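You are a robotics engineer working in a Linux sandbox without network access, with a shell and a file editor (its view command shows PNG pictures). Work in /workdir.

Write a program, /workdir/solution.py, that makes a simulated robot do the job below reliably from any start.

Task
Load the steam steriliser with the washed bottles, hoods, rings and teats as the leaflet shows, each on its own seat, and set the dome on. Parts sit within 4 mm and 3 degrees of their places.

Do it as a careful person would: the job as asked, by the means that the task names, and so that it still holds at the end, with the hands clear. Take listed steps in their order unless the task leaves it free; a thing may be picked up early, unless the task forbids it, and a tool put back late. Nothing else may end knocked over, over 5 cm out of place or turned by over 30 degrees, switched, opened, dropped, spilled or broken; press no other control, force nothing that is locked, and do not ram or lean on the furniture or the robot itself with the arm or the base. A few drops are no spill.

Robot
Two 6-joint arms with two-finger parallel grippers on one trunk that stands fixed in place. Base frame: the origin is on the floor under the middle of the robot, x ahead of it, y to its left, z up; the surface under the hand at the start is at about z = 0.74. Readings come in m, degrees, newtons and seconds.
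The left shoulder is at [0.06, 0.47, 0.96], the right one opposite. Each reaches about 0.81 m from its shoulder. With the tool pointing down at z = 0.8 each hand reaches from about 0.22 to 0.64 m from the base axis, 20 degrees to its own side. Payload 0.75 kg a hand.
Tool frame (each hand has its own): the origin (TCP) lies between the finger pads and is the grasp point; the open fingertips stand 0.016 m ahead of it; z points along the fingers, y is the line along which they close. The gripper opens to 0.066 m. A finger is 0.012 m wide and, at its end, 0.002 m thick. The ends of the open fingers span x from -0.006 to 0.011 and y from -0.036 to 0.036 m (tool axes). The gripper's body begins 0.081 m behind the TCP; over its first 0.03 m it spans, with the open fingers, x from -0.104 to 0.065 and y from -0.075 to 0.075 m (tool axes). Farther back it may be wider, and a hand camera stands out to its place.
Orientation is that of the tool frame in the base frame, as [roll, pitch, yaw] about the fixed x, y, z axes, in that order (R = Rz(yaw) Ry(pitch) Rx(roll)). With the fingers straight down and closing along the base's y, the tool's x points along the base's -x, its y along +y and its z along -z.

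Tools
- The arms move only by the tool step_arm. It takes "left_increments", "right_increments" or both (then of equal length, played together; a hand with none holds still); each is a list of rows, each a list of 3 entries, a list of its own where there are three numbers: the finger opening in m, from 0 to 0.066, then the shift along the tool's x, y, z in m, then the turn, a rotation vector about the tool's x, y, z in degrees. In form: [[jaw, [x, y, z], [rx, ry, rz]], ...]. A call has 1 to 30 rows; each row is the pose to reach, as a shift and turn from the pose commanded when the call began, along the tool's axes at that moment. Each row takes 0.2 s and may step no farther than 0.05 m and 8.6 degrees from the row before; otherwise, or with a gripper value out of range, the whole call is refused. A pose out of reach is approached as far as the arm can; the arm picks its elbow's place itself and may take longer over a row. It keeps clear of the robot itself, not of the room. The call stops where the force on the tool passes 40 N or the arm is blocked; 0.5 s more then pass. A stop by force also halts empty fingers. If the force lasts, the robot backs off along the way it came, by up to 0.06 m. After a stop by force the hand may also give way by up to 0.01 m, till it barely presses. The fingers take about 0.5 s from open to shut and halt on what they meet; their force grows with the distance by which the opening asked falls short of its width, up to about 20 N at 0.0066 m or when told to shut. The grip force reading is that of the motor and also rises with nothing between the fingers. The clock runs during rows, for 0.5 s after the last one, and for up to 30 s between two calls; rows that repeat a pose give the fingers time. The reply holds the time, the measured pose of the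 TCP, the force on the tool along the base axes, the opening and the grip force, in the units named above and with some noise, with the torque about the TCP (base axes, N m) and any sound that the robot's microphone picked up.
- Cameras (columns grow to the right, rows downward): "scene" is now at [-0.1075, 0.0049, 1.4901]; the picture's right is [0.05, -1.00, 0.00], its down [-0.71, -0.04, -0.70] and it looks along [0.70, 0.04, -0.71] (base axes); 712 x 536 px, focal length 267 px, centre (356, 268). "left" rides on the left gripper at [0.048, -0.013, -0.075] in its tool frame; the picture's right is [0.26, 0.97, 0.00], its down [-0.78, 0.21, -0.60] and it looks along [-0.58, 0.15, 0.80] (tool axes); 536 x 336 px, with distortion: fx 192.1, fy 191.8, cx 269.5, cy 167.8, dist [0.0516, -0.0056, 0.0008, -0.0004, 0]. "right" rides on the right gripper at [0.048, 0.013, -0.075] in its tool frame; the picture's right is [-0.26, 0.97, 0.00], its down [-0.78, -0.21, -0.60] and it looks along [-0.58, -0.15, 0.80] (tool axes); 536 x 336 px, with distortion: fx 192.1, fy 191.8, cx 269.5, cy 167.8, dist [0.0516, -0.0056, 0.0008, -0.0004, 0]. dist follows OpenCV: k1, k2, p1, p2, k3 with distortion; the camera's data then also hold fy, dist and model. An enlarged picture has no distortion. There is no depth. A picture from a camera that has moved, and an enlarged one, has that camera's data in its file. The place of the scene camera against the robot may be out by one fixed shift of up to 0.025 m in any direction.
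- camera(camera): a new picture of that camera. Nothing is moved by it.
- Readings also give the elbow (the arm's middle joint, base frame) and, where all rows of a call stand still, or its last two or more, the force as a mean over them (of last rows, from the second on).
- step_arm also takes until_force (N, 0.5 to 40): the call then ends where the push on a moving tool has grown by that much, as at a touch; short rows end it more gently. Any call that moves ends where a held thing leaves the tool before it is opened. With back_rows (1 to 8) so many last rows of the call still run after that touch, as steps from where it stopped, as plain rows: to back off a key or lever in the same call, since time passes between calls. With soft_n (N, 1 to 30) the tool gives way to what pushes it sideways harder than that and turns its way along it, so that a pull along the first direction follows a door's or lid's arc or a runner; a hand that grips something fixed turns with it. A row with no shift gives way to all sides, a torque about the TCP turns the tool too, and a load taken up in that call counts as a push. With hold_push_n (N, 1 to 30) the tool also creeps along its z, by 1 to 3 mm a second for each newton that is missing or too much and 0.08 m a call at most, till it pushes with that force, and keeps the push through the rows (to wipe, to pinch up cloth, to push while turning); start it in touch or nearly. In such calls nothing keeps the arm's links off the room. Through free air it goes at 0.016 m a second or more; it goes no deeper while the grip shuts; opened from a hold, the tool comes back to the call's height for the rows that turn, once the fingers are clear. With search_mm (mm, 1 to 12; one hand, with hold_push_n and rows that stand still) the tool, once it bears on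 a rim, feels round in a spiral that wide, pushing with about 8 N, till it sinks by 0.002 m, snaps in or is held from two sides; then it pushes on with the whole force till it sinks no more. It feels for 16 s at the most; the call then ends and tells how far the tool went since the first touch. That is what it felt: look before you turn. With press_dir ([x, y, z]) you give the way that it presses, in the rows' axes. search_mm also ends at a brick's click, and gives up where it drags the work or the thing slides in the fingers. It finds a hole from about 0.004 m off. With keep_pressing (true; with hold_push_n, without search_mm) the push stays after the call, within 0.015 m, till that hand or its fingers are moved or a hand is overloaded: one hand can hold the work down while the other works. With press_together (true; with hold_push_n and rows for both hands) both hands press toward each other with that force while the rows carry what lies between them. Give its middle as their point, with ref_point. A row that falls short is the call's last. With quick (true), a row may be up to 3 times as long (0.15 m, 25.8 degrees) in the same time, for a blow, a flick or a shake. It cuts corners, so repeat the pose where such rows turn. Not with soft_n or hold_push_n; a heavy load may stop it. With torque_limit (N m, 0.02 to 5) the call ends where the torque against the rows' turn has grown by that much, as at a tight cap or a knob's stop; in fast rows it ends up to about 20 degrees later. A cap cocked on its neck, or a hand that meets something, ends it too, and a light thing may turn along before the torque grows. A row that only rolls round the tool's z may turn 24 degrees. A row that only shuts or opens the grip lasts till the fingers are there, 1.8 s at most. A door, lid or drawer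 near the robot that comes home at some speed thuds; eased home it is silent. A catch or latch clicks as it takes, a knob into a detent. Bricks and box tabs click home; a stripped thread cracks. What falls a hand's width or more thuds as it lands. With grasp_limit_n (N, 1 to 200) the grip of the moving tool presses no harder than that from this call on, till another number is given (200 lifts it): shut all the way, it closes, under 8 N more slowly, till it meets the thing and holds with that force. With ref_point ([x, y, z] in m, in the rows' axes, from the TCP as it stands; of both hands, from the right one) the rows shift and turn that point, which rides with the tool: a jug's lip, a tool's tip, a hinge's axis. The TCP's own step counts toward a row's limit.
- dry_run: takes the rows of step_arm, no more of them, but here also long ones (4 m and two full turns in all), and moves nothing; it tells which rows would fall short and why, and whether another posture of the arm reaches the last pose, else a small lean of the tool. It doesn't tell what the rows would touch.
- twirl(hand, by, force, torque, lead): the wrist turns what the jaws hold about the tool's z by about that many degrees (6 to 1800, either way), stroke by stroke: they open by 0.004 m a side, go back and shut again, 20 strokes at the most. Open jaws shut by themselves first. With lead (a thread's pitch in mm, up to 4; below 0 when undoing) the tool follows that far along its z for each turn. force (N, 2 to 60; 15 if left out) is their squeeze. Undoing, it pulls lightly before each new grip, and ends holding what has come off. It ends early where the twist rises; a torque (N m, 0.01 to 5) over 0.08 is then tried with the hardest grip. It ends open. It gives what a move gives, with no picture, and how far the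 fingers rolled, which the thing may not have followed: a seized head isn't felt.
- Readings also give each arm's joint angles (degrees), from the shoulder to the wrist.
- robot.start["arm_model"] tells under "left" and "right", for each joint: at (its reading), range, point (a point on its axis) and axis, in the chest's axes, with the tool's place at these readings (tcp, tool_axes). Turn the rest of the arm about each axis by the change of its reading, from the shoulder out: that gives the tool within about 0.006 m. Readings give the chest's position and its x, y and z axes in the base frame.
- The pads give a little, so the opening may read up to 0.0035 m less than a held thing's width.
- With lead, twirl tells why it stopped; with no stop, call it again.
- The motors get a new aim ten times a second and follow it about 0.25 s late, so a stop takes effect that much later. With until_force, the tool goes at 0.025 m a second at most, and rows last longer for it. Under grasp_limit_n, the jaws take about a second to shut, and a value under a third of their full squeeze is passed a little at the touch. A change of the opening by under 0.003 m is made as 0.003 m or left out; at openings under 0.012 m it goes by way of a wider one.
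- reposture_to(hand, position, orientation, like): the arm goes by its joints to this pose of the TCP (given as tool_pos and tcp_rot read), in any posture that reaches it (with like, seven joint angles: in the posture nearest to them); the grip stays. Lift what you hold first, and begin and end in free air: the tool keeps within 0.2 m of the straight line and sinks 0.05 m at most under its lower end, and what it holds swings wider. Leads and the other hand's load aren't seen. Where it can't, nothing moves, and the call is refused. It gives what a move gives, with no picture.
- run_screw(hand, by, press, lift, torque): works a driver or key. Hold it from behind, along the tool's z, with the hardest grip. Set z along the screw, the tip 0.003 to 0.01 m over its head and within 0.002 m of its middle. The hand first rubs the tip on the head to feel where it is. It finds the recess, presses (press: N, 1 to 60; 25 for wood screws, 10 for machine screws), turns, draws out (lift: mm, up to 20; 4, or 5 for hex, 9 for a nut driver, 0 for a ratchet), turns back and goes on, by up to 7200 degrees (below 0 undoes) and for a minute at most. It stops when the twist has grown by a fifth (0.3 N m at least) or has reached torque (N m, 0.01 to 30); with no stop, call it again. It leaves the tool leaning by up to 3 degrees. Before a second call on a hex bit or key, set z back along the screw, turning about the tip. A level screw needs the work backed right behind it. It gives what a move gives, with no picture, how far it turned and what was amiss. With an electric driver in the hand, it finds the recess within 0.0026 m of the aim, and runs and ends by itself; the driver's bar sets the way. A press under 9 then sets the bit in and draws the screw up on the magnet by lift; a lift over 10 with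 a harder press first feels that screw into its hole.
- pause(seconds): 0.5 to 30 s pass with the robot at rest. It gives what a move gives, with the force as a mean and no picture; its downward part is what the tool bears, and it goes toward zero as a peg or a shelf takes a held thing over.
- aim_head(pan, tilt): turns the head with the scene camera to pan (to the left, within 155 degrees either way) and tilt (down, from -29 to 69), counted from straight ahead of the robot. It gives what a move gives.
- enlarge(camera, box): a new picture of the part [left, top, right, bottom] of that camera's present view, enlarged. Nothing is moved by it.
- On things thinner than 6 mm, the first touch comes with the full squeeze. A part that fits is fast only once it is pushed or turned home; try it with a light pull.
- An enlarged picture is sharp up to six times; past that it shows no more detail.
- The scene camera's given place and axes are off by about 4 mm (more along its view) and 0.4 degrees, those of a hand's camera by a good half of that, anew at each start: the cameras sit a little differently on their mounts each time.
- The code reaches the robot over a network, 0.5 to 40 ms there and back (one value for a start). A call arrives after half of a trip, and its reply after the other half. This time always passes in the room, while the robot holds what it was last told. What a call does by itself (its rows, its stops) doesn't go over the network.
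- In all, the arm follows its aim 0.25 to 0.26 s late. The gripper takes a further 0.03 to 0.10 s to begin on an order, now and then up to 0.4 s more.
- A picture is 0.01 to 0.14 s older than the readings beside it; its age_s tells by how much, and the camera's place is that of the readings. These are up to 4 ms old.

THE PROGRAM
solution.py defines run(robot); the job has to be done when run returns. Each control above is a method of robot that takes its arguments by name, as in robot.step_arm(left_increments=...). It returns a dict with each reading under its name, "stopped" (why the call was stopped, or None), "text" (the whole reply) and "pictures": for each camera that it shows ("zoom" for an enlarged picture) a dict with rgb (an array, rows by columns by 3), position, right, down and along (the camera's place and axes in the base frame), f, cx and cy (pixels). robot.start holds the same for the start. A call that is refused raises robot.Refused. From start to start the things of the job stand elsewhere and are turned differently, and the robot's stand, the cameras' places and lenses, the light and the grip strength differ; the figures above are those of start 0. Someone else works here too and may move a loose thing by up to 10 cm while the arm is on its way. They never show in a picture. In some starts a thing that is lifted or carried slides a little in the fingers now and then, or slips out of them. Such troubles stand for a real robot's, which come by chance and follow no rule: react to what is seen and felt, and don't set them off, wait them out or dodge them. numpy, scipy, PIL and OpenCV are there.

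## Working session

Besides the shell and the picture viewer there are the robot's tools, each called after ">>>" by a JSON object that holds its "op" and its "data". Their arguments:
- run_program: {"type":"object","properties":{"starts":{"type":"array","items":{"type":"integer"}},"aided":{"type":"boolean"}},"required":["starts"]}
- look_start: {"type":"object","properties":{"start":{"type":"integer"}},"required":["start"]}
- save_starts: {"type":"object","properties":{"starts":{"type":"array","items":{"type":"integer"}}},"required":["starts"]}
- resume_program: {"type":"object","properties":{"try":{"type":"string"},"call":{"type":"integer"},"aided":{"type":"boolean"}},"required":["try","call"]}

Start 0 reads:
clock: 0.0
left_tool_pos: [0.3436, 0.2386, 1.076]
left_tcp_rot: [179.4, -0.6, 179.9]
left_wrist_force: [0.4, -0.5, 0.9]
left_torque: [-0.01, 0.02, 0.01]
left_opening: 0.0659
left_finger_force: 0.2
left_joint angles: [39.2, 1.9, 0.0, 84.6, 0.0, 94.3, 39.1]
left_elbow: [0.1139, 0.4259, 1.258]
right_tool_pos: [0.3474, -0.0594, 1.0266]
right_tcp_rot: [-179.3, -0.6, -179.6]
right_wrist_force: [-0.1, 0.8, -0.9]
right_torque: [-0.02, -0.01, 0.0]
right_opening: 0.0659
right_finger_force: 0.0
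right_joint angles: [55.0, 31.4, 0.0, 50.7, 0.1, 98.8, 54.6]
right_elbow: [0.179, -0.3001, 1.1848]
chest position: [-0.0001, -0.0, 0.9599]
chest axes: [[1.0, 0.0004, 0.0], [-0.0004, 1.0, 0.0], [0.0, 0.0, 1.0]]
head pan, tilt: [2.8, 45.2]
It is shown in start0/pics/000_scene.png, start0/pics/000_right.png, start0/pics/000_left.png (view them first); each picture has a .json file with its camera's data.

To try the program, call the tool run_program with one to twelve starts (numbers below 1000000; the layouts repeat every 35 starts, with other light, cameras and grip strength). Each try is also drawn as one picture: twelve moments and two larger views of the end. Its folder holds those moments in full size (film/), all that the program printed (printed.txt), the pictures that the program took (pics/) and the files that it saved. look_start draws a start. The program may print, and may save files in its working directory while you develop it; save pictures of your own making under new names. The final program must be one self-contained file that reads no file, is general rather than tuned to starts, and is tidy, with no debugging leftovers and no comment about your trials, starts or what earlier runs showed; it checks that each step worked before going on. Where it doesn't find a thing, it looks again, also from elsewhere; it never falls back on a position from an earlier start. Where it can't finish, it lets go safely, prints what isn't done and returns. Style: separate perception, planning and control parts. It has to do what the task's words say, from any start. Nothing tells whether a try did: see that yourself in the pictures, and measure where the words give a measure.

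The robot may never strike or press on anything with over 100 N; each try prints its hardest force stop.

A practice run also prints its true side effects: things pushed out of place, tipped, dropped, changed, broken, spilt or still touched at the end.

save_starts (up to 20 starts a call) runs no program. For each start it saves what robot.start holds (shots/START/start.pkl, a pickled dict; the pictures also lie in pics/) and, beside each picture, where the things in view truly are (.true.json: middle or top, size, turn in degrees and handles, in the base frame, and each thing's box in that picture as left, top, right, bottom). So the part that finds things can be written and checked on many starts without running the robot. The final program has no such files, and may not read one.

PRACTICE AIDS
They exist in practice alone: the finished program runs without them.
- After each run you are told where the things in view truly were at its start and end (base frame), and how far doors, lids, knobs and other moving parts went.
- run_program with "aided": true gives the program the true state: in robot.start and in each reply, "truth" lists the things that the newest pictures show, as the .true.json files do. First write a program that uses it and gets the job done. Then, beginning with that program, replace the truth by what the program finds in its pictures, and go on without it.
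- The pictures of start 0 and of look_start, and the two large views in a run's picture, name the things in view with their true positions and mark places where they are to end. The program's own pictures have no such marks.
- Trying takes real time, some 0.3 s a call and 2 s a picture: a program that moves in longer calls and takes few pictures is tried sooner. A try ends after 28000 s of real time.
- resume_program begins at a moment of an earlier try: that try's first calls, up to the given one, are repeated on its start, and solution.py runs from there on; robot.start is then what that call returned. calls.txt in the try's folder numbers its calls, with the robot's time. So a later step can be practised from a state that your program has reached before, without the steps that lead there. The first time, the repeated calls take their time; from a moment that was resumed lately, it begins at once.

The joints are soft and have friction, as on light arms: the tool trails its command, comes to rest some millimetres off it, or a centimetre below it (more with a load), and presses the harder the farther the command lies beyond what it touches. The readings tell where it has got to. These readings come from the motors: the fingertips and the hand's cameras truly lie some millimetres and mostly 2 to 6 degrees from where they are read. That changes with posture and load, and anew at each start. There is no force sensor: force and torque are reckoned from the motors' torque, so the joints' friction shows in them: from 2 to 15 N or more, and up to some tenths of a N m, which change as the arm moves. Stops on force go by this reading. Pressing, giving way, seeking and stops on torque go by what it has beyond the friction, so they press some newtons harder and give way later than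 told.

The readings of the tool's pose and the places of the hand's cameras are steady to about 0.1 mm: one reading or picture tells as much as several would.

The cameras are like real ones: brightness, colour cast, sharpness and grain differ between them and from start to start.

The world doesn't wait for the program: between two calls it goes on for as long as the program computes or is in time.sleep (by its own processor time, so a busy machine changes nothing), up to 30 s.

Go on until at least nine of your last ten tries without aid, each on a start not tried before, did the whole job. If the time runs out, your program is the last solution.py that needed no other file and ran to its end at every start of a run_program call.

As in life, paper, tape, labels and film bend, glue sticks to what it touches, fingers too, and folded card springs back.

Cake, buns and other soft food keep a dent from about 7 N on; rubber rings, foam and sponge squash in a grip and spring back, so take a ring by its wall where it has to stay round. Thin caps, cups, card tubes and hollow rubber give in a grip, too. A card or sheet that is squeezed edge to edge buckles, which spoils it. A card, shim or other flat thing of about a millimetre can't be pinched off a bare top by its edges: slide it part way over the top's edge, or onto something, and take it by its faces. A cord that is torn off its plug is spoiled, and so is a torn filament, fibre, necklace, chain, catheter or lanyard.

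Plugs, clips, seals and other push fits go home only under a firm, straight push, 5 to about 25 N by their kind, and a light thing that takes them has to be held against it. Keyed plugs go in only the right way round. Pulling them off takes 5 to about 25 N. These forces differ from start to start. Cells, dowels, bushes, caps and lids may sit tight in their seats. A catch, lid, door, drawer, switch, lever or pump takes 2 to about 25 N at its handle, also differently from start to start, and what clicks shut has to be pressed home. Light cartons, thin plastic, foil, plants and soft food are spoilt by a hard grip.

```bash
cd /workdir; ls -laR . | head -50; cat start0/pics/*.json; nproc; free -g; python3 -V
```

```text
.:
total 16
drwxr-xr-x  4 agent agent 4096 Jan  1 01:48 .
drwxr-xr-x 22 root  root  4096 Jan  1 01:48 ..
drwxr-xr-x  2 agent agent 4096 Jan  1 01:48 pics
drwxr-xr-x  3 agent agent 4096 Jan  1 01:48 start0

./pics:
total 8
drwxr-xr-x 2 agent agent 4096 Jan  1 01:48 .
drwxr-xr-x 4 agent agent 4096 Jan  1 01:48 ..

./start0:
total 12
drwxr-xr-x 3 agent agent 4096 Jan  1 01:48 .
drwxr-xr-x 4 agent agent 4096 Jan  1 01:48 ..
drwxr-xr-x 2 agent agent 4096 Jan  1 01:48 pics

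./start0/pics:
total 1016
drwxr-xr-x 2 agent agent   4096 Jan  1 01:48 .
drwxr-xr-x 3 agent agent   4096 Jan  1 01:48 ..
-rw-r--r-- 1 agent agent    276 Jan  1  1970 000_left.json
-rw-r--r-- 1 agent agent 283093 Jan  1  1970 000_left.png
-rw-r--r-- 1 agent agent    279 Jan  1  1970 000_right.json
-rw-r--r-- 1 agent agent 258526 Jan  1  1970 000_right.png
-rw-r--r-- 1 agent agent    195 Jan  1  1970 000_scene.json
-rw-r--r-- 1 agent agent 469450 Jan  1  1970 000_scene.png
{"position": [0.2964, 0.2249, 1.1517], "right": [-0.2548, 0.9669, 0.0125], "down": [0.7831, 0.1987, 0.5893], "along": [0.5674, 0.1599, -0.8078], "f": 192.1, "cx": 269.5, "cy": 167.8, "fy": 191.8, "dist": [0.0516, -0.0056, 0.0008, -0.0004, 0], "model": "radial", "age_s": 0.04}{"position": [0.3008, -0.0457, 1.1016], "right": [0.2496, 0.9682, -0.0152], "down": [0.7838, -0.1928, 0.5904], "along": [0.5687, -0.1593, -0.807], "f": 192.1, "cx": 269.5, "cy": 167.8, "fy": 191.8, "dist": [0.0516, -0.0056, 0.0008, -0.0004, 0], "model": "radial", "age_s": 0.031}{"position": [-0.1075, 0.0049, 1.4901], "right": [0.05, -0.9987, 0.0], "down": [-0.7091, -0.0355, -0.7042], "along": [0.7033, 0.0352, -0.71], "f": 266.7, "cx": 356.0, "cy": 268.0, "age_s": 0.026}2
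               total        used        free      shared  buff/cache   available
Mem:               3           0           3           0           0           3
Swap:              0           0           0
Python 3.13.15
```

View /workdir/start0/pics/000_scene.png

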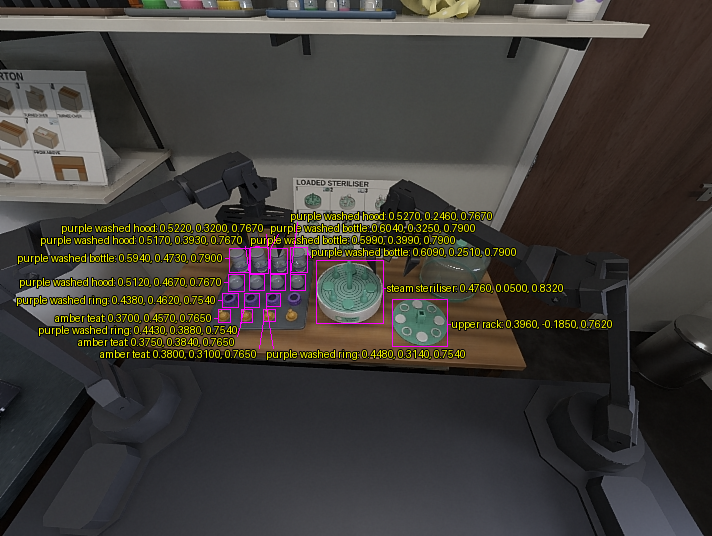

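View /workdir/start0/pics/000_right.png

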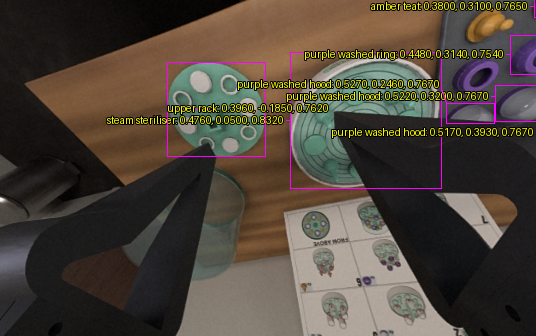

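View /workdir/start0/pics/000_left.png

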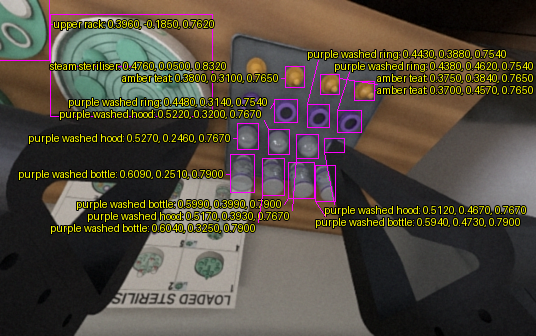

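>>> {"op": "save_starts", "data": {"starts": [0,1,2,3,4,5,6,7,8,9,10,11,12,13,14,15,16,17,18,19]}}

```text
shots/0: start.pkl, pics/000_scene.true.json, pics/000_right.true.json, pics/000_left.true.json
shots/1: start.pkl, pics/000_scene.true.json, pics/000_right.true.json, pics/000_left.true.json
shots/2: start.pkl, pics/000_scene.true.json, pics/000_right.true.json, pics/000_left.true.json
shots/3: start.pkl, pics/000_scene.true.json, pics/000_right.true.json, pics/000_left.true.json
shots/4: start.pkl, pics/000_scene.true.json, pics/000_right.true.json, pics/000_left.true.json
shots/5: start.pkl, pics/000_scene.true.json, pics/000_right.true.json, pics/000_left.true.json
shots/6: start.pkl, pics/000_scene.true.json, pics/000_right.true.json, pics/000_left.true.json
shots/7: start.pkl, pics/000_scene.true.json, pics/000_right.true.json, pics/000_left.true.json
shots/8: start.pkl, pics/000_scene.true.json, pics/000_right.true.json, pics/000_left.true.json
shots/9: start.pkl, pics/000_scene.true.json, pics/000_right.true.json, pics/000_left.true.json
shots/10: start.pkl, pics/000_scene.true.json, pics/000_right.true.json, pics/000_left.true.json
shots/11: start.pkl, pics/000_scene.true.json, pics/000_right.true.json, pics/000_left.true.json
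shots/12: start.pkl, pics/000_scene.true.json, pics/000_right.true.json, pics/000_left.true.json
shots/13: start.pkl, pics/000_scene.true.json, pics/000_right.true.json, pics/000_left.true.json
shots/14: start.pkl, pics/000_scene.true.json, pics/000_right.true.json, pics/000_left.true.json
shots/15: start.pkl, pics/000_scene.true.json, pics/000_right.true.json, pics/000_left.true.json
shots/16: start.pkl, pics/000_scene.true.json, pics/000_right.true.json, pics/000_left.true.json
shots/17: start.pkl, pics/000_scene.true.json, pics/000_right.true.json, pics/000_left.true.json
shots/18: start.pkl, pics/000_scene.true.json, pics/000_right.true.json, pics/000_left.true.json
shots/19: start.pkl, pics/000_scene.true.json, pics/000_right.true.json, pics/000_left.true.json
```

>>> {"op": "look_start", "data": {"start": 1}}

```text
clock: 0.0
left_tool_pos: [0.4161, 0.2938, 1.0454]
left_tcp_rot: [179.5, -0.7, 179.9]
left_wrist_force: [0.2, -0.5, 0.4]
left_torque: [0.0, 0.01, -0.01]
left_opening: 0.066
left_finger_force: 0.0
left_joint angles: [26.4, 7.9, 0.0, 82.8, -0.1, 90.2, 26.2]
left_elbow: [0.15, 0.4251, 1.2489]
right_tool_pos: [0.2865, -0.0298, 1.0384]
right_tcp_rot: [-179.1, -0.5, -179.7]
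right_wrist_force: [0.7, 0.4, 0.3]
right_torque: [0.01, -0.02, 0.02]
right_opening: 0.066
right_finger_force: 0.0
right_joint angles: [62.8, 30.2, 0.0, 50.4, 0.0, 100.4, 62.4]
right_elbow: [0.1531, -0.2901, 1.189]
chest position: [-0.0002, 0.0, 0.96]
chest axes: [[1.0, 0.0, 0.0], [0.0, 1.0, 0.0], [0.0, 0.0, 1.0]]
head pan, tilt: [9.1, 47.2]
pictures: runs/002_start1/pics/000_scene.png, runs/002_start1/pics/000_right.png, runs/002_start1/pics/000_left.png
```

```bash
cd /workdir; cat shots/0/pics/000_scene.true.json; echo; python3 -c "
import pickle
d=pickle.load(open('shots/0/start.pkl','rb'))
for k,v in d.items():
    if k=='pictures':
        for c,p in v.items(): print(c,{a:(b.shape if a=='rgb' else b) for a,b in p.items()})
    else: print(k,':',v)
"; pip list 2>/dev/null; which gcc g++ cc
```

```text
{"time_s": 0.0, "things": [{"name": "steam steriliser", "centre": [0.476, 0.05, 0.832], "size": [0.232, 0.232, 0.185], "yaw": -90.0, "tilt": 0, "foot_top_z": [0.74, 0.925], "box": [316, 260, 383, 323]}, {"name": "purple washed hood", "centre": [0.512, 0.467, 0.767], "size": [0.05, 0.05, 0.047], "yaw": -86.0, "tilt": 0, "foot_top_z": [0.744, 0.791], "box": [228, 274, 244, 291]}, {"name": "purple washed ring", "centre": [0.438, 0.462, 0.754], "size": [0.046, 0.046, 0.02], "yaw": -86.0, "tilt": 0, "foot_top_z": [0.744, 0.764], "box": [222, 293, 238, 307]}, {"name": "purple washed bottle", "centre": [0.599, 0.399, 0.79], "size": [0.053, 0.053, 0.092], "yaw": 94.0, "tilt": 180, "foot_top_z": [0.744, 0.836], "box": [250, 247, 268, 273]}, {"name": "amber teat", "centre": [0.37, 0.457, 0.765], "size": [0.037, 0.037, 0.042], "yaw": -86.0, "tilt": 0, "foot_top_z": [0.744, 0.786], "box": [218, 309, 230, 322]}, {"name": "purple washed hood", "centre": [0.517, 0.393, 0.767], "size":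 [0.05, 0.05, 0.047], "yaw": -86.0, "tilt": 0, "foot_top_z": [0.744, 0.791], "box": [249, 274, 264, 290]}, {"name": "purple washed ring", "centre": [0.443, 0.388, 0.754], "size": [0.046, 0.046, 0.02], "yaw": -86.0, "tilt": 0, "foot_top_z": [0.744, 0.764], "box": [244, 293, 259, 307]}, {"name": "amber teat", "centre": [0.375, 0.384, 0.765], "size": [0.037, 0.037, 0.042], "yaw": -86.0, "tilt": 0, "foot_top_z": [0.744, 0.786], "box": [241, 309, 252, 322]}, {"name": "purple washed bottle", "centre": [0.594, 0.473, 0.79], "size": [0.053, 0.053, 0.092], "yaw": 94.0, "tilt": 180, "foot_top_z": [0.744, 0.836], "box": [229, 248, 249, 272]}, {"name": "purple washed bottle", "centre": [0.604, 0.325, 0.79], "size": [0.053, 0.053, 0.092], "yaw": 94.0, "tilt": 180, "foot_top_z": [0.744, 0.836], "box": [270, 248, 287, 273]}, {"name": "purple washed hood", "centre": [0.522, 0.32, 0.767], "size": [0.05, 0.05, 0.047], "yaw": -86.0, "tilt": 0, "foot_top_z": [0.744, 0.791], "box": [270, 274, 285, 290]}, {"name": "purple washed ring", "centre": [0.448, 0.314, 0.754], "size": [0.046, 0.046, 0.02], "yaw": -86.0, "tilt": 0, "foot_top_z": [0.744, 0.764], "box": [266, 293, 280, 306]}, {"name": "upper rack", "centre": [0.396, -0.185, 0.762], "size": [0.18, 0.18, 0.045], "yaw": -90.0, "tilt": 0, "foot_top_z": [0.74, 0.785], "box": [392, 299, 447, 346]}, {"name": "amber teat", "centre": [0.38, 0.31, 0.765], "size": [0.037, 0.037, 0.042], "yaw": -86.0, "tilt": 0, "foot_top_z": [0.744, 0.786], "box": [263, 309, 275, 321]}, {"name": "purple washed bottle", "centre": [0.609, 0.251, 0.79], "size": [0.053, 0.053, 0.092], "yaw": 94.0, "tilt": 180, "foot_top_z": [0.744, 0.836], "box": [290, 247, 307, 272]}, {"name": "purple washed hood", "centre": [0.527, 0.246, 0.767], "size": [0.05, 0.05, 0.047], "yaw": -86.0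, "tilt": 0, "foot_top_z": [0.744, 0.791], "box": [290, 274, 305, 290]}]}
stopped : None
text : clock: 0.0
left_tool_pos: [0.3436, 0.2386, 1.076]
left_tcp_rot: [179.4, -0.6, 179.9]
left_wrist_force: [0.4, -0.5, 0.9]
left_torque: [-0.01, 0.02, 0.01]
left_opening: 0.0659
left_finger_force: 0.2
left_joint angles: [39.2, 1.9, 0.0, 84.6, 0.0, 94.3, 39.1]
left_elbow: [0.1139, 0.4259, 1.258]
right_tool_pos: [0.3474, -0.0594, 1.0266]
right_tcp_rot: [-179.3, -0.6, -179.6]
right_wrist_force: [-0.1, 0.8, -0.9]
right_torque: [-0.02, -0.01, 0.0]
right_opening: 0.0659
right_finger_force: 0.0
right_joint angles: [55.0, 31.4, 0.0, 50.7, 0.1, 98.8, 54.6]
right_elbow: [0.179, -0.3001, 1.1848]
chest position: [-0.0001, -0.0, 0.9599]
chest axes: [[1.0, 0.0004, 0.0], [-0.0004, 1.0, 0.0], [0.0, 0.0, 1.0]]
head pan, tilt: [2.8, 45.2]
clock : 0.0
left_tool_pos : [0.3436, 0.2386, 1.076]
left_tcp_rot : [179.4, -0.6, 179.9]
left_wrist_force : [0.4, -0.5, 0.9]
left_torque : [-0.01, 0.02, 0.01]
left_opening : 0.0659
left_finger_force : 0.2
left_joint angles : [39.2, 1.9, 0.0, 84.6, 0.0, 94.3, 39.1]
left_elbow : [0.1139, 0.4259, 1.258]
right_tool_pos : [0.3474, -0.0594, 1.0266]
right_tcp_rot : [-179.3, -0.6, -179.6]
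right_wrist_force : [-0.1, 0.8, -0.9]
right_torque : [-0.02, -0.01, 0.0]
right_opening : 0.0659
right_finger_force : 0.0
right_joint angles : [55.0, 31.4, 0.0, 50.7, 0.1, 98.8, 54.6]
right_elbow : [0.179, -0.3001, 1.1848]
chest position : [-0.0001, -0.0, 0.9599]
chest axes : [[1.0, 0.0004, 0.0], [-0.0004, 1.0, 0.0], [0.0, 0.0, 1.0]]
head pan, tilt : [2.8, 45.2]
scene {'position': array([-0.1075,  0.0049,  1.4901]), 'right': array([ 0.05  , -0.9987,  0.    ]), 'down': array([-0.7091, -0.0355, -0.7042]), 'along': array([ 0.7033,  0.0352, -0.71  ]), 'f': 266.7, 'cx': 356.0, 'cy': 268.0, 'age_s': 0.026, 'rgb': (536, 712, 3)}
right {'position': array([ 0.3008, -0.0457,  1.1016]), 'right': array([ 0.2496,  0.9682, -0.0152]), 'down': array([ 0.7838, -0.1928,  0.5904]), 'along': array([ 0.5687, -0.1593, -0.807 ]), 'f': 192.1, 'cx': 269.5, 'cy': 167.8, 'fy': 191.8, 'dist': array([ 0.0516, -0.0056,  0.0008, -0.0004,  0.    ]), 'model': 'radial', 'age_s': 0.031, 'rgb': (336, 536, 3)}
left {'position': array([0.2964, 0.2249, 1.1517]), 'right': array([-0.2548,  0.9669,  0.0125]), 'down': array([0.7831, 0.1987, 0.5893]), 'along': array([ 0.5674,  0.1599, -0.8078]), 'f': 192.1, 'cx': 269.5, 'cy': 167.8, 'fy': 191.8, 'dist': array([ 0.0516, -0.0056,  0.0008, -0.0004,  0.    ]), 'model': 'radial', 'age_s': 0.04, 'rgb': (336, 536, 3)}
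arm_model : {'left': {'at': [39.25, 1.94, 0.0, 84.63, -0.02, 94.31, 39.1], 'range': [[-175.0, 175.0], [-104.0, 70.0], [0.0, 0.0], [2.0, 178.0], [-175.0, 175.0], [-105.0, 126.0], [-175.0, 175.0]], 'point': [[0.06, 0.47, -0.048], [0.06, 0.47, 0.0], [0.06, 0.47, 0.0], [0.114, 0.4259, 0.2978], [0.2686, 0.2996, 0.3098], [0.3459, 0.2364, 0.3157], [0.3446, 0.2375, 0.211]], 'axis': [[0.0, 0.0, -1.0], [0.6327, 0.7744, 0.0], [0.0, 0.0, 0.0], [0.6327, 0.7744, 0.0], [-0.773, 0.6316, -0.0598], [0.6327, 0.7744, 0.0004], [0.0117, -0.0101, 0.9999]], 'slides': [False, False, False, False, False, False, False], 'tcp': [0.3436, 0.2385, 0.116], 'tool_axes': [[-0.9999, 0.0018, 0.0109], [0.0019, 0.9999, 0.0101], [-0.0109, 0.0101, -0.9999]]}, 'right': {'at': [54.98, 31.4, 0.0, 50.71, 0.09, 98.84, 54.61], 'range': [[-175.0, 175.0], [-104.0, 70.0], [0.0, 0.0], [2.0, 178.0], [-175.0, 175.0], [-105.0, 126.0], [-175.0, 175.0]], 'point': [[0.06, -0.47, -0.0481], [0.06, -0.47, 0.0], [0.06, -0.47, 0.0], [0.1788, -0.3004, 0.2251], [0.2925, -0.1381, 0.2525], [0.3494, -0.057, 0.2663], [0.3482, -0.0583, 0.1615]], 'axis': [[0.0, 0.0, 1.0], [-0.819, 0.5738, 0.0], [0.0, 0.0, 0.0], [-0.819, 0.5738, 0.0], [0.5684, 0.8112, 0.1374], [-0.8191, 0.5736, 0.0015], [-0.0107, -0.0126, -0.9999]], 'slides': [False, False, False, False, False, False, False], 'tcp': [0.3473, -0.0595, 0.0665], 'tool_axes': [[-0.9999, -0.0058, 0.01], [-0.006, 0.9999, -0.0126], [-0.0099, -0.0126, -0.9999]]}}which: no gcc in (/usr/local/sbin:/usr/local/bin:/usr/sbin:/usr/bin:/sbin:/bin)
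which: no g++ in (/usr/local/sbin:/usr/local/bin:/usr/sbin:/usr/bin:/sbin:/bin)
which: no cc in (/usr/local/sbin:/usr/local/bin:/usr/sbin:/usr/bin:/sbin:/bin)
```

View /workdir/runs/002_start1/pics/000_scene.png

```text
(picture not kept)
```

```bash
cd /workdir; python3 -c "
import pickle,json,cv2,numpy as np
ims=[]
for s in range(20):
    d=pickle.load(open(f'shots/{s}/start.pkl','rb'))
    im=d['pictures']['scene']['rgb'][150:400,150:560]
    im=cv2.resize(im,None,fx=1.0,fy=1.0)
    im=np.ascontiguousarray(im[:,:,::-1]); cv2.putText(im,str(s),(5,20),0,0.7,(0,255,255),2)
    ims.append(im)
    names={}
    for c in ['scene','left','right']:
        t=json.load(open(f'shots/{s}/pics/000_{c}.true.json'))
        for th in t['things']:
            names.setdefault(th['name'],set()).add(tuple(th['centre'])+(th['yaw'],)+tuple(th['size']))
    print(s, d['left_tool_pos'], d['right_tool_pos'], d['pictures']['scene']['position'], d['pictures']['scene']['f'],d['pictures']['left']['f'])
    for n,v in names.items(): print('   ',n,sorted(v) if len(v)<2 else (len(v),sorted(v)[0]))
rows=[np.hstack(ims[i:i+4]) for i in range(0,20,4)]
cv2.imwrite('pics/all20.png',np.vstack(rows))
"
```

```text
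0 [0.3436, 0.2386, 1.076] [0.3474, -0.0594, 1.0266] [-0.1075  0.0049  1.4901] 266.7 192.1
    steam steriliser [(0.476, 0.05, 0.832, -90.0, 0.232, 0.232, 0.185)]
    purple washed hood (4, (0.512, 0.467, 0.767, -86.0, 0.05, 0.05, 0.047))
    purple washed ring (3, (0.438, 0.462, 0.754, -86.0, 0.046, 0.046, 0.02))
    purple washed bottle (4, (0.594, 0.473, 0.79, 94.0, 0.053, 0.053, 0.092))
    amber teat (3, (0.37, 0.457, 0.765, -86.0, 0.037, 0.037, 0.042))
    upper rack [(0.396, -0.185, 0.762, -90.0, 0.18, 0.18, 0.045)]
1 [0.4161, 0.2938, 1.0454] [0.2865, -0.0298, 1.0384] [-0.1109  0.0154  1.4867] 277.1 192.1
    steam steriliser [(0.426, 0.1, 0.832, -90.0, 0.232, 0.232, 0.185)]
    purple washed hood (4, (0.461, 0.294, 0.767, -90.0, 0.05, 0.05, 0.047))
    purple washed ring (3, (0.387, 0.368, 0.754, -90.0, 0.046, 0.046, 0.02))
    purple washed bottle (4, (0.543, 0.294, 0.79, 90.0, 0.053, 0.053, 0.092))
    amber teat (3, (0.319, 0.368, 0.765, -90.0, 0.037, 0.037, 0.042))
    upper rack [(0.346, -0.135, 0.762, -90.0, 0.18, 0.18, 0.045)]
2 [0.3278, 0.2594, 1.0862] [0.2798, -0.0691, 1.0647] [-0.1151  0.0066  1.4798] 297.7 192.1
    steam steriliser [(0.376, 0.05, 0.832, -90.0, 0.232, 0.232, 0.185)]
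    purple washed hood (4, (0.411, 0.244, 0.767, -90.0, 0.05, 0.05, 0.047))
    purple washed ring (3, (0.337, 0.318, 0.754, -90.0, 0.046, 0.046, 0.02))
    purple washed bottle (4, (0.493, 0.244, 0.79, 90.0, 0.053, 0.053, 0.092))
    amber teat (3, (0.269, 0.318, 0.765, -90.0, 0.037, 0.037, 0.042))
    upper rack [(0.296, -0.185, 0.762, -90.0, 0.18, 0.18, 0.045)]
3 [0.3294, 0.3438, 1.0465] [0.348, -0.0543, 1.018] [-0.1139  0.0116  1.482 ] 325.9 192.1
    steam steriliser [(0.376, 0.1, 0.832, -90.0, 0.232, 0.232, 0.185)]
    purple washed hood (4, (0.418, 0.289, 0.767, -90.0, 0.05, 0.05, 0.047))
    purple washed ring (3, (0.344, 0.363, 0.754, -90.0, 0.046, 0.046, 0.02))
    purple washed bottle (4, (0.5, 0.289, 0.79, 90.0, 0.053, 0.053, 0.092))
    amber teat (3, (0.276, 0.363, 0.765, -90.0, 0.037, 0.037, 0.042))
    upper rack [(0.286, -0.151, 0.762, -89.0, 0.18, 0.18, 0.045)]
4 [0.3346, 0.2496, 1.0988] [0.3399, -0.0927, 0.9815] [-0.1109  0.0141  1.4864] 272.5 192.1
    steam steriliser [(0.476, 0.05, 0.832, -90.0, 0.232, 0.232, 0.185)]
    purple washed hood (4, (0.51, 0.466, 0.767, -88.0, 0.05, 0.05, 0.047))
    purple washed ring (3, (0.436, 0.464, 0.754, -88.0, 0.046, 0.046, 0.02))
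    purple washed bottle (4, (0.592, 0.469, 0.79, 92.0, 0.053, 0.053, 0.092))
    amber teat (3, (0.369, 0.462, 0.765, -88.0, 0.037, 0.037, 0.042))
    upper rack [(0.396, -0.185, 0.762, -90.0, 0.18, 0.18, 0.045)]
5 [0.3444, 0.2365, 1.0422] [0.3518, -0.0173, 0.9814] [-0.1126  0.0082  1.4831] 271.1 192.1
    steam steriliser [(0.476, 0.1, 0.832, -90.0, 0.232, 0.232, 0.185)]
    purple washed hood (4, (0.506, 0.36, 0.767, -90.0, 0.05, 0.05, 0.047))
    purple washed ring (3, (0.432, 0.359, 0.754, -90.0, 0.046, 0.046, 0.02))
    purple washed bottle (4, (0.588, 0.36, 0.79, 90.0, 0.053, 0.053, 0.092))
    amber teat (3, (0.364, 0.359, 0.765, -90.0, 0.037, 0.037, 0.042))
    upper rack [(0.39, -0.14, 0.762, -89.0, 0.18, 0.18, 0.045)]
6 [0.3821, 0.3472, 1.1021] [0.281, -0.0639, 1.0572] [-0.1111  0.0167  1.4869] 309.3 192.1
    steam steriliser [(0.476, 0.1, 0.832, -90.0, 0.232, 0.232, 0.185)]
    purple washed hood (4, (0.511, 0.294, 0.767, -90.0, 0.05, 0.05, 0.047))
    purple washed ring (3, (0.437, 0.368, 0.754, -90.0, 0.046, 0.046, 0.02))
    purple washed bottle (4, (0.593, 0.294, 0.79, 90.0, 0.053, 0.053, 0.092))
    amber teat (3, (0.369, 0.368, 0.765, -90.0, 0.037, 0.037, 0.042))
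    upper rack [(0.386, -0.123, 0.762, -90.0, 0.18, 0.18, 0.045)]
7 [0.3795, 0.3632, 1.1099] [0.2867, -0.0334, 1.0456] [-0.1203  0.0144  1.4749] 273.0 192.1
    steam steriliser [(0.376, 0.1, 0.832, -90.0, 0.232, 0.232, 0.185)]
    purple washed hood (4, (0.411, 0.294, 0.767, -90.0, 0.05, 0.05, 0.047))
    purple washed ring (3, (0.337, 0.368, 0.754, -90.0, 0.046, 0.046, 0.02))
    purple washed bottle (4, (0.493, 0.294, 0.79, 90.0, 0.053, 0.053, 0.092))
    amber teat (3, (0.269, 0.368, 0.765, -90.0, 0.037, 0.037, 0.042))
    upper rack [(0.287, -0.138, 0.762, -85.0, 0.18, 0.18, 0.045)]
8 [0.3208, 0.3687, 1.0924] [0.2875, 0.0082, 0.9812] [-0.1175  0.0156  1.4783] 304.6 192.1
    steam steriliser [(0.426, 0.15, 0.832, -90.0, 0.232, 0.232, 0.185)]
    purple washed hood (4, (0.459, 0.334, 0.767, -91.0, 0.05, 0.05, 0.047))
    purple washed ring (3, (0.382, 0.576, 0.754, -126.0, 0.046, 0.046, 0.02))
    purple washed bottle (4, (0.541, 0.333, 0.79, 89.0, 0.053, 0.053, 0.092))
    amber teat (3, (0.317, 0.409, 0.765, -91.0, 0.037, 0.037, 0.042))
    upper rack [(0.346, -0.085, 0.762, -90.0, 0.18, 0.18, 0.045)]
9 [0.354, 0.3372, 1.0842] [0.3459, -0.0662, 1.0347] [-0.1041  0.0189  1.4984] 274.7 192.1
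    steam steriliser [(0.476, 0.1, 0.832, -90.0, 0.232, 0.232, 0.185)]
    purple washed hood (4, (0.515, 0.517, 0.767, -87.0, 0.05, 0.05, 0.047))
    purple washed ring (3, (0.441, 0.513, 0.754, -87.0, 0.046, 0.046, 0.02))
    purple washed bottle (4, (0.597, 0.521, 0.79, 93.0, 0.053, 0.053, 0.092))
    amber teat (3, (0.373, 0.509, 0.765, -87.0, 0.037, 0.037, 0.042))
    upper rack [(0.385, -0.124, 0.762, -88.0, 0.18, 0.18, 0.045)]
10 [0.4149, 0.3294, 1.0271] [0.3404, -0.0897, 0.9822] [-0.1144  0.0078  1.4809] 324.8 192.1
    steam steriliser [(0.376, 0.05, 0.832, -90.0, 0.232, 0.232, 0.185)]
    purple washed hood (4, (0.405, 0.481, 0.767, 161.0, 0.05, 0.05, 0.047))
    purple washed ring (3, (0.337, 0.318, 0.754, -90.0, 0.046, 0.046, 0.02))
    purple washed bottle (4, (0.493, 0.244, 0.79, 90.0, 0.053, 0.053, 0.092))
    amber teat (3, (0.269, 0.318, 0.765, -90.0, 0.037, 0.037, 0.042))
    upper rack [(0.296, -0.185, 0.762, -90.0, 0.18, 0.18, 0.045)]
11 [0.3324, 0.2541, 1.1101] [0.3421, -0.0832, 0.9821] [-0.1202 -0.0088  1.4742] 270.9 192.1
    steam steriliser [(0.476, 0.05, 0.832, -90.0, 0.232, 0.232, 0.185)]
    purple washed hood (4, (0.511, 0.244, 0.767, -90.0, 0.05, 0.05, 0.047))
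    purple washed ring (3, (0.437, 0.318, 0.754, -90.0, 0.046, 0.046, 0.02))
    purple washed bottle (4, (0.593, 0.244, 0.79, 90.0, 0.053, 0.053, 0.092))
    amber teat (3, (0.369, 0.318, 0.765, -90.0, 0.037, 0.037, 0.042))
    upper rack [(0.389, -0.183, 0.762, -91.0, 0.18, 0.18, 0.045)]
12 [0.4014, 0.3104, 1.0235] [0.3482, -0.0526, 1.0225] [-0.1295  0.0034  1.4649] 291.4 192.1
    steam steriliser [(0.376, 0.05, 0.832, -90.0, 0.232, 0.232, 0.185)]
    purple washed hood (4, (0.42, 0.387, 0.767, -89.0, 0.05, 0.05, 0.047))
    purple washed ring (3, (0.346, 0.387, 0.754, -89.0, 0.046, 0.046, 0.02))
    purple washed bottle (4, (0.502, 0.388, 0.79, 91.0, 0.053, 0.053, 0.092))
    amber teat (3, (0.278, 0.386, 0.765, -89.0, 0.037, 0.037, 0.042))
    upper rack [(0.296, -0.185, 0.762, -90.0, 0.18, 0.18, 0.045)]
13 [0.4073, 0.3547, 1.0714] [0.3481, -0.0517, 1.0141] [-0.103   0.007   1.4979] 326.6 192.1
    steam steriliser [(0.476, 0.1, 0.832, -90.0, 0.232, 0.232, 0.185)]
    purple washed hood (4, (0.511, 0.294, 0.767, -90.0, 0.05, 0.05, 0.047))
    purple washed ring (3, (0.437, 0.368, 0.754, -90.0, 0.046, 0.046, 0.02))
    purple washed bottle (4, (0.593, 0.294, 0.79, 90.0, 0.053, 0.053, 0.092))
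    amber teat (3, (0.369, 0.368, 0.765, -90.0, 0.037, 0.037, 0.042))
    upper rack [(0.396, -0.135, 0.762, -90.0, 0.18, 0.18, 0.045)]
14 [0.3377, 0.2453, 1.0663] [0.3442, -0.0745, 1.035] [-0.1024 -0.0047  1.4987] 271.1 192.1
    steam steriliser [(0.476, 0.1, 0.832, -90.0, 0.232, 0.232, 0.185)]
    purple washed hood (4, (0.511, 0.294, 0.767, -90.0, 0.05, 0.05, 0.047))
    purple washed ring (3, (0.437, 0.368, 0.754, -90.0, 0.046, 0.046, 0.02))
    purple washed bottle (4, (0.593, 0.294, 0.79, 90.0, 0.053, 0.053, 0.092))
    amber teat (3, (0.369, 0.368, 0.765, -90.0, 0.037, 0.037, 0.042))
    upper rack [(0.393, -0.124, 0.762, -89.0, 0.18, 0.18, 0.045)]
15 [0.3298, 0.2568, 1.062] [0.3529, -0.009, 1.0051] [-0.1171  0.0068  1.4774] 366.0 192.1
    steam steriliser [(0.426, 0.1, 0.832, -90.0, 0.232, 0.232, 0.185)]
    purple washed hood (4, (0.461, 0.294, 0.767, -90.0, 0.05, 0.05, 0.047))
    purple washed ring (3, (0.387, 0.368, 0.754, -90.0, 0.046, 0.046, 0.02))
    purple washed bottle (4, (0.543, 0.294, 0.79, 90.0, 0.053, 0.053, 0.092))
    amber teat (3, (0.319, 0.368, 0.765, -90.0, 0.037, 0.037, 0.042))
    upper rack [(0.342, -0.143, 0.762, -91.0, 0.18, 0.18, 0.045)]
16 [0.291, 0.2016, 1.1119] [0.2852, -0.0432, 1.0393] [-0.1122 -0.0082  1.4837] 284.6 192.1
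    steam steriliser [(0.426, 0.05, 0.832, -90.0, 0.232, 0.232, 0.185)]
    purple washed hood (4, (0.461, 0.244, 0.767, -90.0, 0.05, 0.05, 0.047))
    purple washed ring (3, (0.387, 0.318, 0.754, -90.0, 0.046, 0.046, 0.02))
    purple washed bottle (4, (0.543, 0.244, 0.79, 90.0, 0.053, 0.053, 0.092))
    amber teat (3, (0.319, 0.318, 0.765, -90.0, 0.037, 0.037, 0.042))
    upper rack [(0.342, -0.196, 0.762, -88.0, 0.18, 0.18, 0.045)]
17 [0.3748, 0.32, 1.053] [0.2804, -0.0666, 1.0692] [-0.1092  0.0059  1.4876] 353.3 192.1
    steam steriliser [(0.376, 0.05, 0.832, -90.0, 0.232, 0.232, 0.185)]
    purple washed hood (4, (0.417, 0.468, 0.767, -87.0, 0.05, 0.05, 0.047))
    purple washed ring (3, (0.343, 0.463, 0.754, -87.0, 0.046, 0.046, 0.02))
    purple washed bottle (4, (0.498, 0.472, 0.79, 93.0, 0.053, 0.053, 0.092))
    amber teat (3, (0.275, 0.46, 0.765, -87.0, 0.037, 0.037, 0.042))
    upper rack [(0.296, -0.185, 0.762, -90.0, 0.18, 0.18, 0.045)]
18 [0.3141, 0.3489, 1.0648] [0.3513, -0.022, 0.981] [-0.106   0.0052  1.4925] 268.6 192.1
    steam steriliser [(0.376, 0.1, 0.832, -90.0, 0.232, 0.232, 0.185)]
    purple washed hood (4, (0.419, 0.29, 0.767, -90.0, 0.05, 0.05, 0.047))
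    purple washed ring (3, (0.346, 0.365, 0.754, -90.0, 0.046, 0.046, 0.02))
    purple washed bottle (4, (0.501, 0.29, 0.79, 90.0, 0.053, 0.053, 0.092))
    amber teat (3, (0.278, 0.365, 0.765, -90.0, 0.037, 0.037, 0.042))
    upper rack [(0.296, -0.147, 0.762, -90.0, 0.18, 0.18, 0.045)]
19 [0.35, 0.4385, 1.1044] [0.3524, 0.0008, 0.9808] [-0.125   0.0139  1.47  ] 357.4 192.1
    steam steriliser [(0.426, 0.15, 0.832, -90.0, 0.232, 0.232, 0.185)]
    purple washed hood (4, (0.461, 0.337, 0.767, -92.0, 0.05, 0.05, 0.047))
    purple washed ring (3, (0.389, 0.413, 0.754, -92.0, 0.046, 0.046, 0.02))
    purple washed bottle (4, (0.543, 0.334, 0.79, 88.0, 0.053, 0.053, 0.092))
    amber teat (3, (0.321, 0.415, 0.765, -92.0, 0.037, 0.037, 0.042))
    upper rack [(0.336, -0.077, 0.762, -89.0, 0.18, 0.18, 0.045)]
```

View /workdir/pics/all20.png

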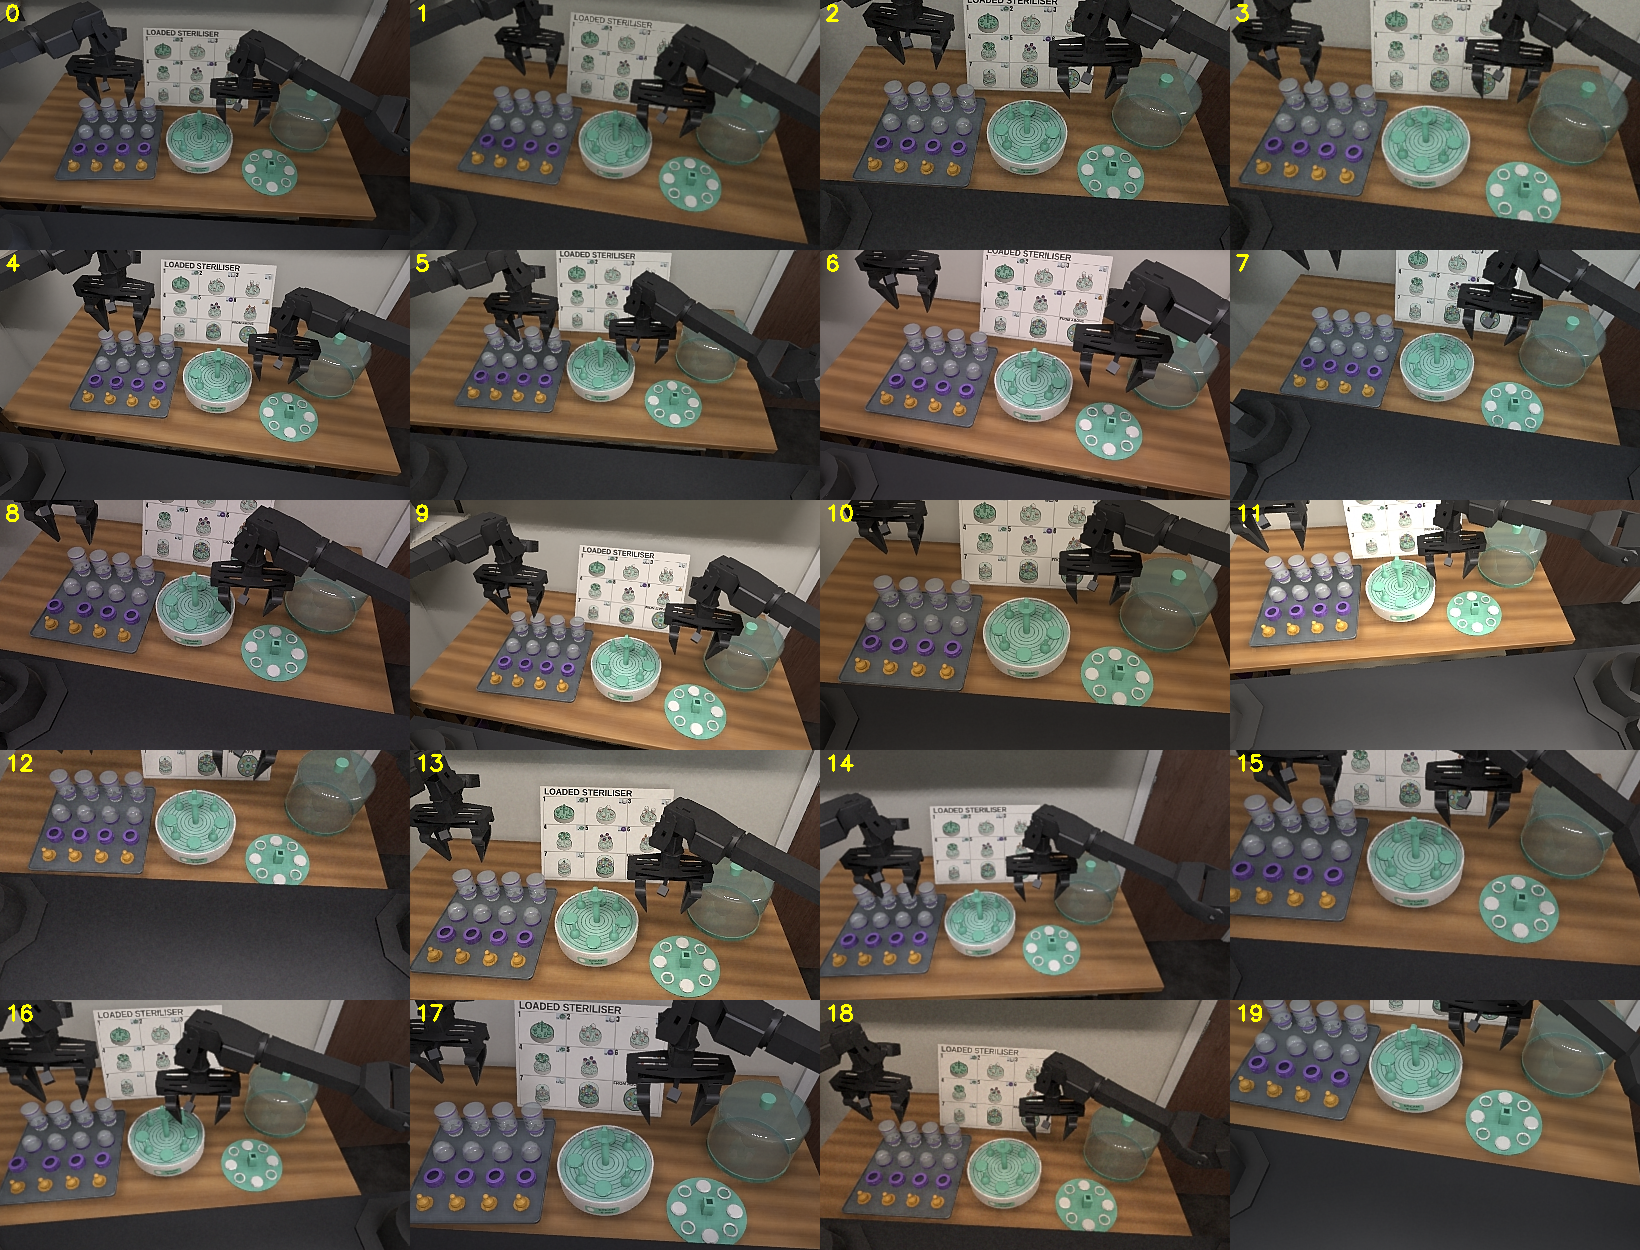

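```bash
cd /workdir; cat > solution.py <<'EOF'
import numpy as np, cv2
def proj(p,P):
    d=np.array(P)-p['position']
    return p['cx']+p['f']*d@p['right']/(d@p['along']), p['cy']+p['f']*d@p['down']/(d@p['along'])
def run(robot):
    print(robot.start.keys())
    print(robot.start.get('truth'))
    r=robot.step_arm(right_increments=[[0.066,[0.012*i,-0.025*i,-0.01*i],[0,0,0]] for i in range(1,11)],
       left_increments=[[0.066,[0.008*i,0.02*i,-0.005*i],[0,0,0]] for i in range(1,11)])
    print(r['text']); print(r.keys(), r['pictures'].keys())
    r=robot.camera(camera='scene'); p=r['pictures']['scene']
    print(r['text'])
    def zoom(P,w,h):
        u,v=proj(p,P)
        r=robot.enlarge(camera='scene',box=[int(u-w),int(v-h),int(u+w),int(v+h)])
        print(r['text'],{k:(v.shape if k=='rgb' else v) for k,v in r['pictures']['zoom'].items()})
    zoom([0.376,0.05,0.8],59,44)
    zoom([0.296,-0.185,0.76],59,44)
    zoom([0.38,0.35,0.76],80,60)
    zoom([0.52,-0.25,0.82],80,60)
    zoom([0.62,0.07,0.88],90,68)
    for dy in (0.07,-0.07):
        for dz in (0.06,-0.06):
            zoom([0.62,0.07+dy,0.88+dz],50,37)
EOF
```

```text
(no output)
```

>>> {"op": "run_program", "data": {"starts": [17], "aided": true}}

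```text
start 17: the program ran to its end; ended at 3 s after 11 calls; force stops 0; side effects: none; picture: runs/003_start17/film.png
truly, at the start (base frame, m): steam steriliser middle [0.376, 0.05, 0.832], turned -90.0 degrees; purple washed hood middle [0.417, 0.468, 0.767], turned -87.0 degrees; purple washed ring middle [0.343, 0.463, 0.754], turned -87.0 degrees; purple washed bottle middle [0.503, 0.398, 0.79], turned 93.0 degrees; amber teat middle [0.275, 0.46, 0.765], turned -87.0 degrees; purple washed hood middle [0.421, 0.394, 0.767], turned -87.0 degrees; purple washed ring middle [0.347, 0.39, 0.754], turned -87.0 degrees; amber teat middle [0.279, 0.386, 0.765], turned -87.0 degrees; purple washed bottle middle [0.498, 0.472, 0.79], turned 93.0 degrees; purple washed bottle middle [0.507, 0.324, 0.79], turned 93.0 degrees; purple washed hood middle [0.425, 0.32, 0.767], turned -87.0 degrees; purple washed ring middle [0.351, 0.316, 0.754], turned -87.0 degrees; upper rack middle [0.296, -0.185, 0.762], turned -90.0 degrees; amber teat middle [0.283, 0.312, 0.765], turned -87.0 degrees; purple washed bottle middle [0.511, 0.251, 0.79], turned 93.0 degrees; purple washed hood middle [0.429, 0.246, 0.767], turned -87.0 degrees
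truly, at the end (base frame, m): steam steriliser middle [0.376, 0.05, 0.832], turned -90.0 degrees; purple washed hood middle [0.417, 0.468, 0.767], turned -87.0 degrees; purple washed ring middle [0.343, 0.463, 0.754], turned -87.0 degrees; purple washed bottle middle [0.503, 0.398, 0.79], turned 93.0 degrees; amber teat middle [0.275, 0.46, 0.765], turned -87.0 degrees; purple washed hood middle [0.421, 0.394, 0.767], turned -87.0 degrees; purple washed ring middle [0.347, 0.39, 0.754], turned -87.0 degrees; amber teat middle [0.279, 0.386, 0.765], turned -87.0 degrees; purple washed bottle middle [0.498, 0.472, 0.79], turned 93.0 degrees; purple washed bottle middle [0.507, 0.324, 0.79], turned 93.0 degrees; purple washed hood middle [0.425, 0.32, 0.767], turned -87.0 degrees; purple washed ring middle [0.351, 0.316, 0.754], turned -87.0 degrees; upper rack middle [0.296, -0.185, 0.762], turned -90.0 degrees; amber teat middle [0.283, 0.312, 0.765], turned -87.0 degrees; purple washed bottle middle [0.511, 0.251, 0.79], turned 93.0 degrees; purple washed hood middle [0.429, 0.246, 0.767], turned -87.0 degrees
 'cy': -27.7, 'age_s': 0.124, 'rgb': (536, 712, 3)}
6.03 times; it has an f, cx and cy of its own {'position': array([-0.1092,  0.0059,  1.4876]), 'right': array([ 0.0595, -0.9982,  0.    ]), 'down': array([-0.7259, -0.0433, -0.6864]), 'along': array([ 0.6852,  0.0409, -0.7272]), 'f': 2131.5, 'cx': -211.2, 'cy': -299.2, 'age_s': 0.12, 'rgb': (536, 712, 3)}
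4.45 times; it has an f, cx and cy of its own {'position': array([-0.1092,  0.0059,  1.4876]), 'right': array([ 0.0595, -0.9982,  0.    ]), 'down': array([-0.7259, -0.0433, -0.6864]), 'along': array([ 0.6852,  0.0409, -0.7272]), 'f': 1572.0, 'cx': 921.1, 'cy': 36.6, 'age_s': 0.117, 'rgb': (536, 712, 3)}
4.45 times; it has an f, cx and cy of its own {'position': array([-0.1092,  0.0059,  1.4876]), 'right': array([ 0.0595, -0.9982,  0.    ]), 'down': array([-0.7259, -0.0433, -0.6864]), 'along': array([ 0.6852,  0.0409, -0.7272]), 'f': 1572.0, 'cx': -151.3, 'cy': 250.2, 'age_s': 0.124, 'rgb': (536, 712, 3)}
3.94 times; it has an f, cx and cy of its own {'position': array([-0.1092,  0.0059,  1.4876]), 'right': array([ 0.0595, -0.9982,  0.    ]), 'down': array([-0.7259, -0.0433, -0.6864]), 'along': array([ 0.6852,  0.0409, -0.7272]), 'f': 1392.3, 'cx': 387.5, 'cy': 441.4, 'age_s': 0.12, 'rgb': (536, 712, 3)}
7.12 times; it has an f, cx and cy of its own {'position': array([-0.1092,  0.0059,  1.4876]), 'right': array([ 0.0595, -0.9982,  0.    ]), 'down': array([-0.7259, -0.0433, -0.6864]), 'along': array([ 0.6852,  0.0409, -0.7272]), 'f': 2515.2, 'cx': 612.3, 'cy': 716.6, 'age_s': 0.117, 'rgb': (536, 712, 3)}
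7.12 times; it has an f, cx and cy of its own {'position': array([-0.1092,  0.0059,  1.4876]), 'right': array([ 0.0595, -0.9982,  0.    ]), 'down': array([-0.7259, -0.0433, -0.6864]), 'along': array([ 0.6852,  0.0409, -0.7272]), 'f': 2515.2, 'cx': 591.0, 'cy': 467.4, 'age_s': 0.137, 'rgb': (536, 712, 3)}
7.12 times; it has an f, cx and cy of its own {'position': array([-0.1092,  0.0059,  1.4876]), 'right': array([ 0.0595, -0.9982,  0.    ]), 'down': array([-0.7259, -0.0433, -0.6864]), 'along': array([ 0.6852,  0.0409, -0.7272]), 'f': 2515.2, 'cx': 220.7, 'cy': 702.3, 'age_s': 0.111, 'rgb': (536, 712, 3)}
7.12 times; it has an f, cx and cy of its own {'position': array([-0.1092,  0.0059,  1.4876]), 'right': array([ 0.0595, -0.9982,  0.    ]), 'down': array([-0.7259, -0.0433, -0.6864]), 'along': array([ 0.6852,  0.0409, -0.7272]), 'f': 2515.2, 'cx': 235.0, 'cy': 453.1, 'age_s': 0.131, 'rgb': (536, 712, 3)}
```

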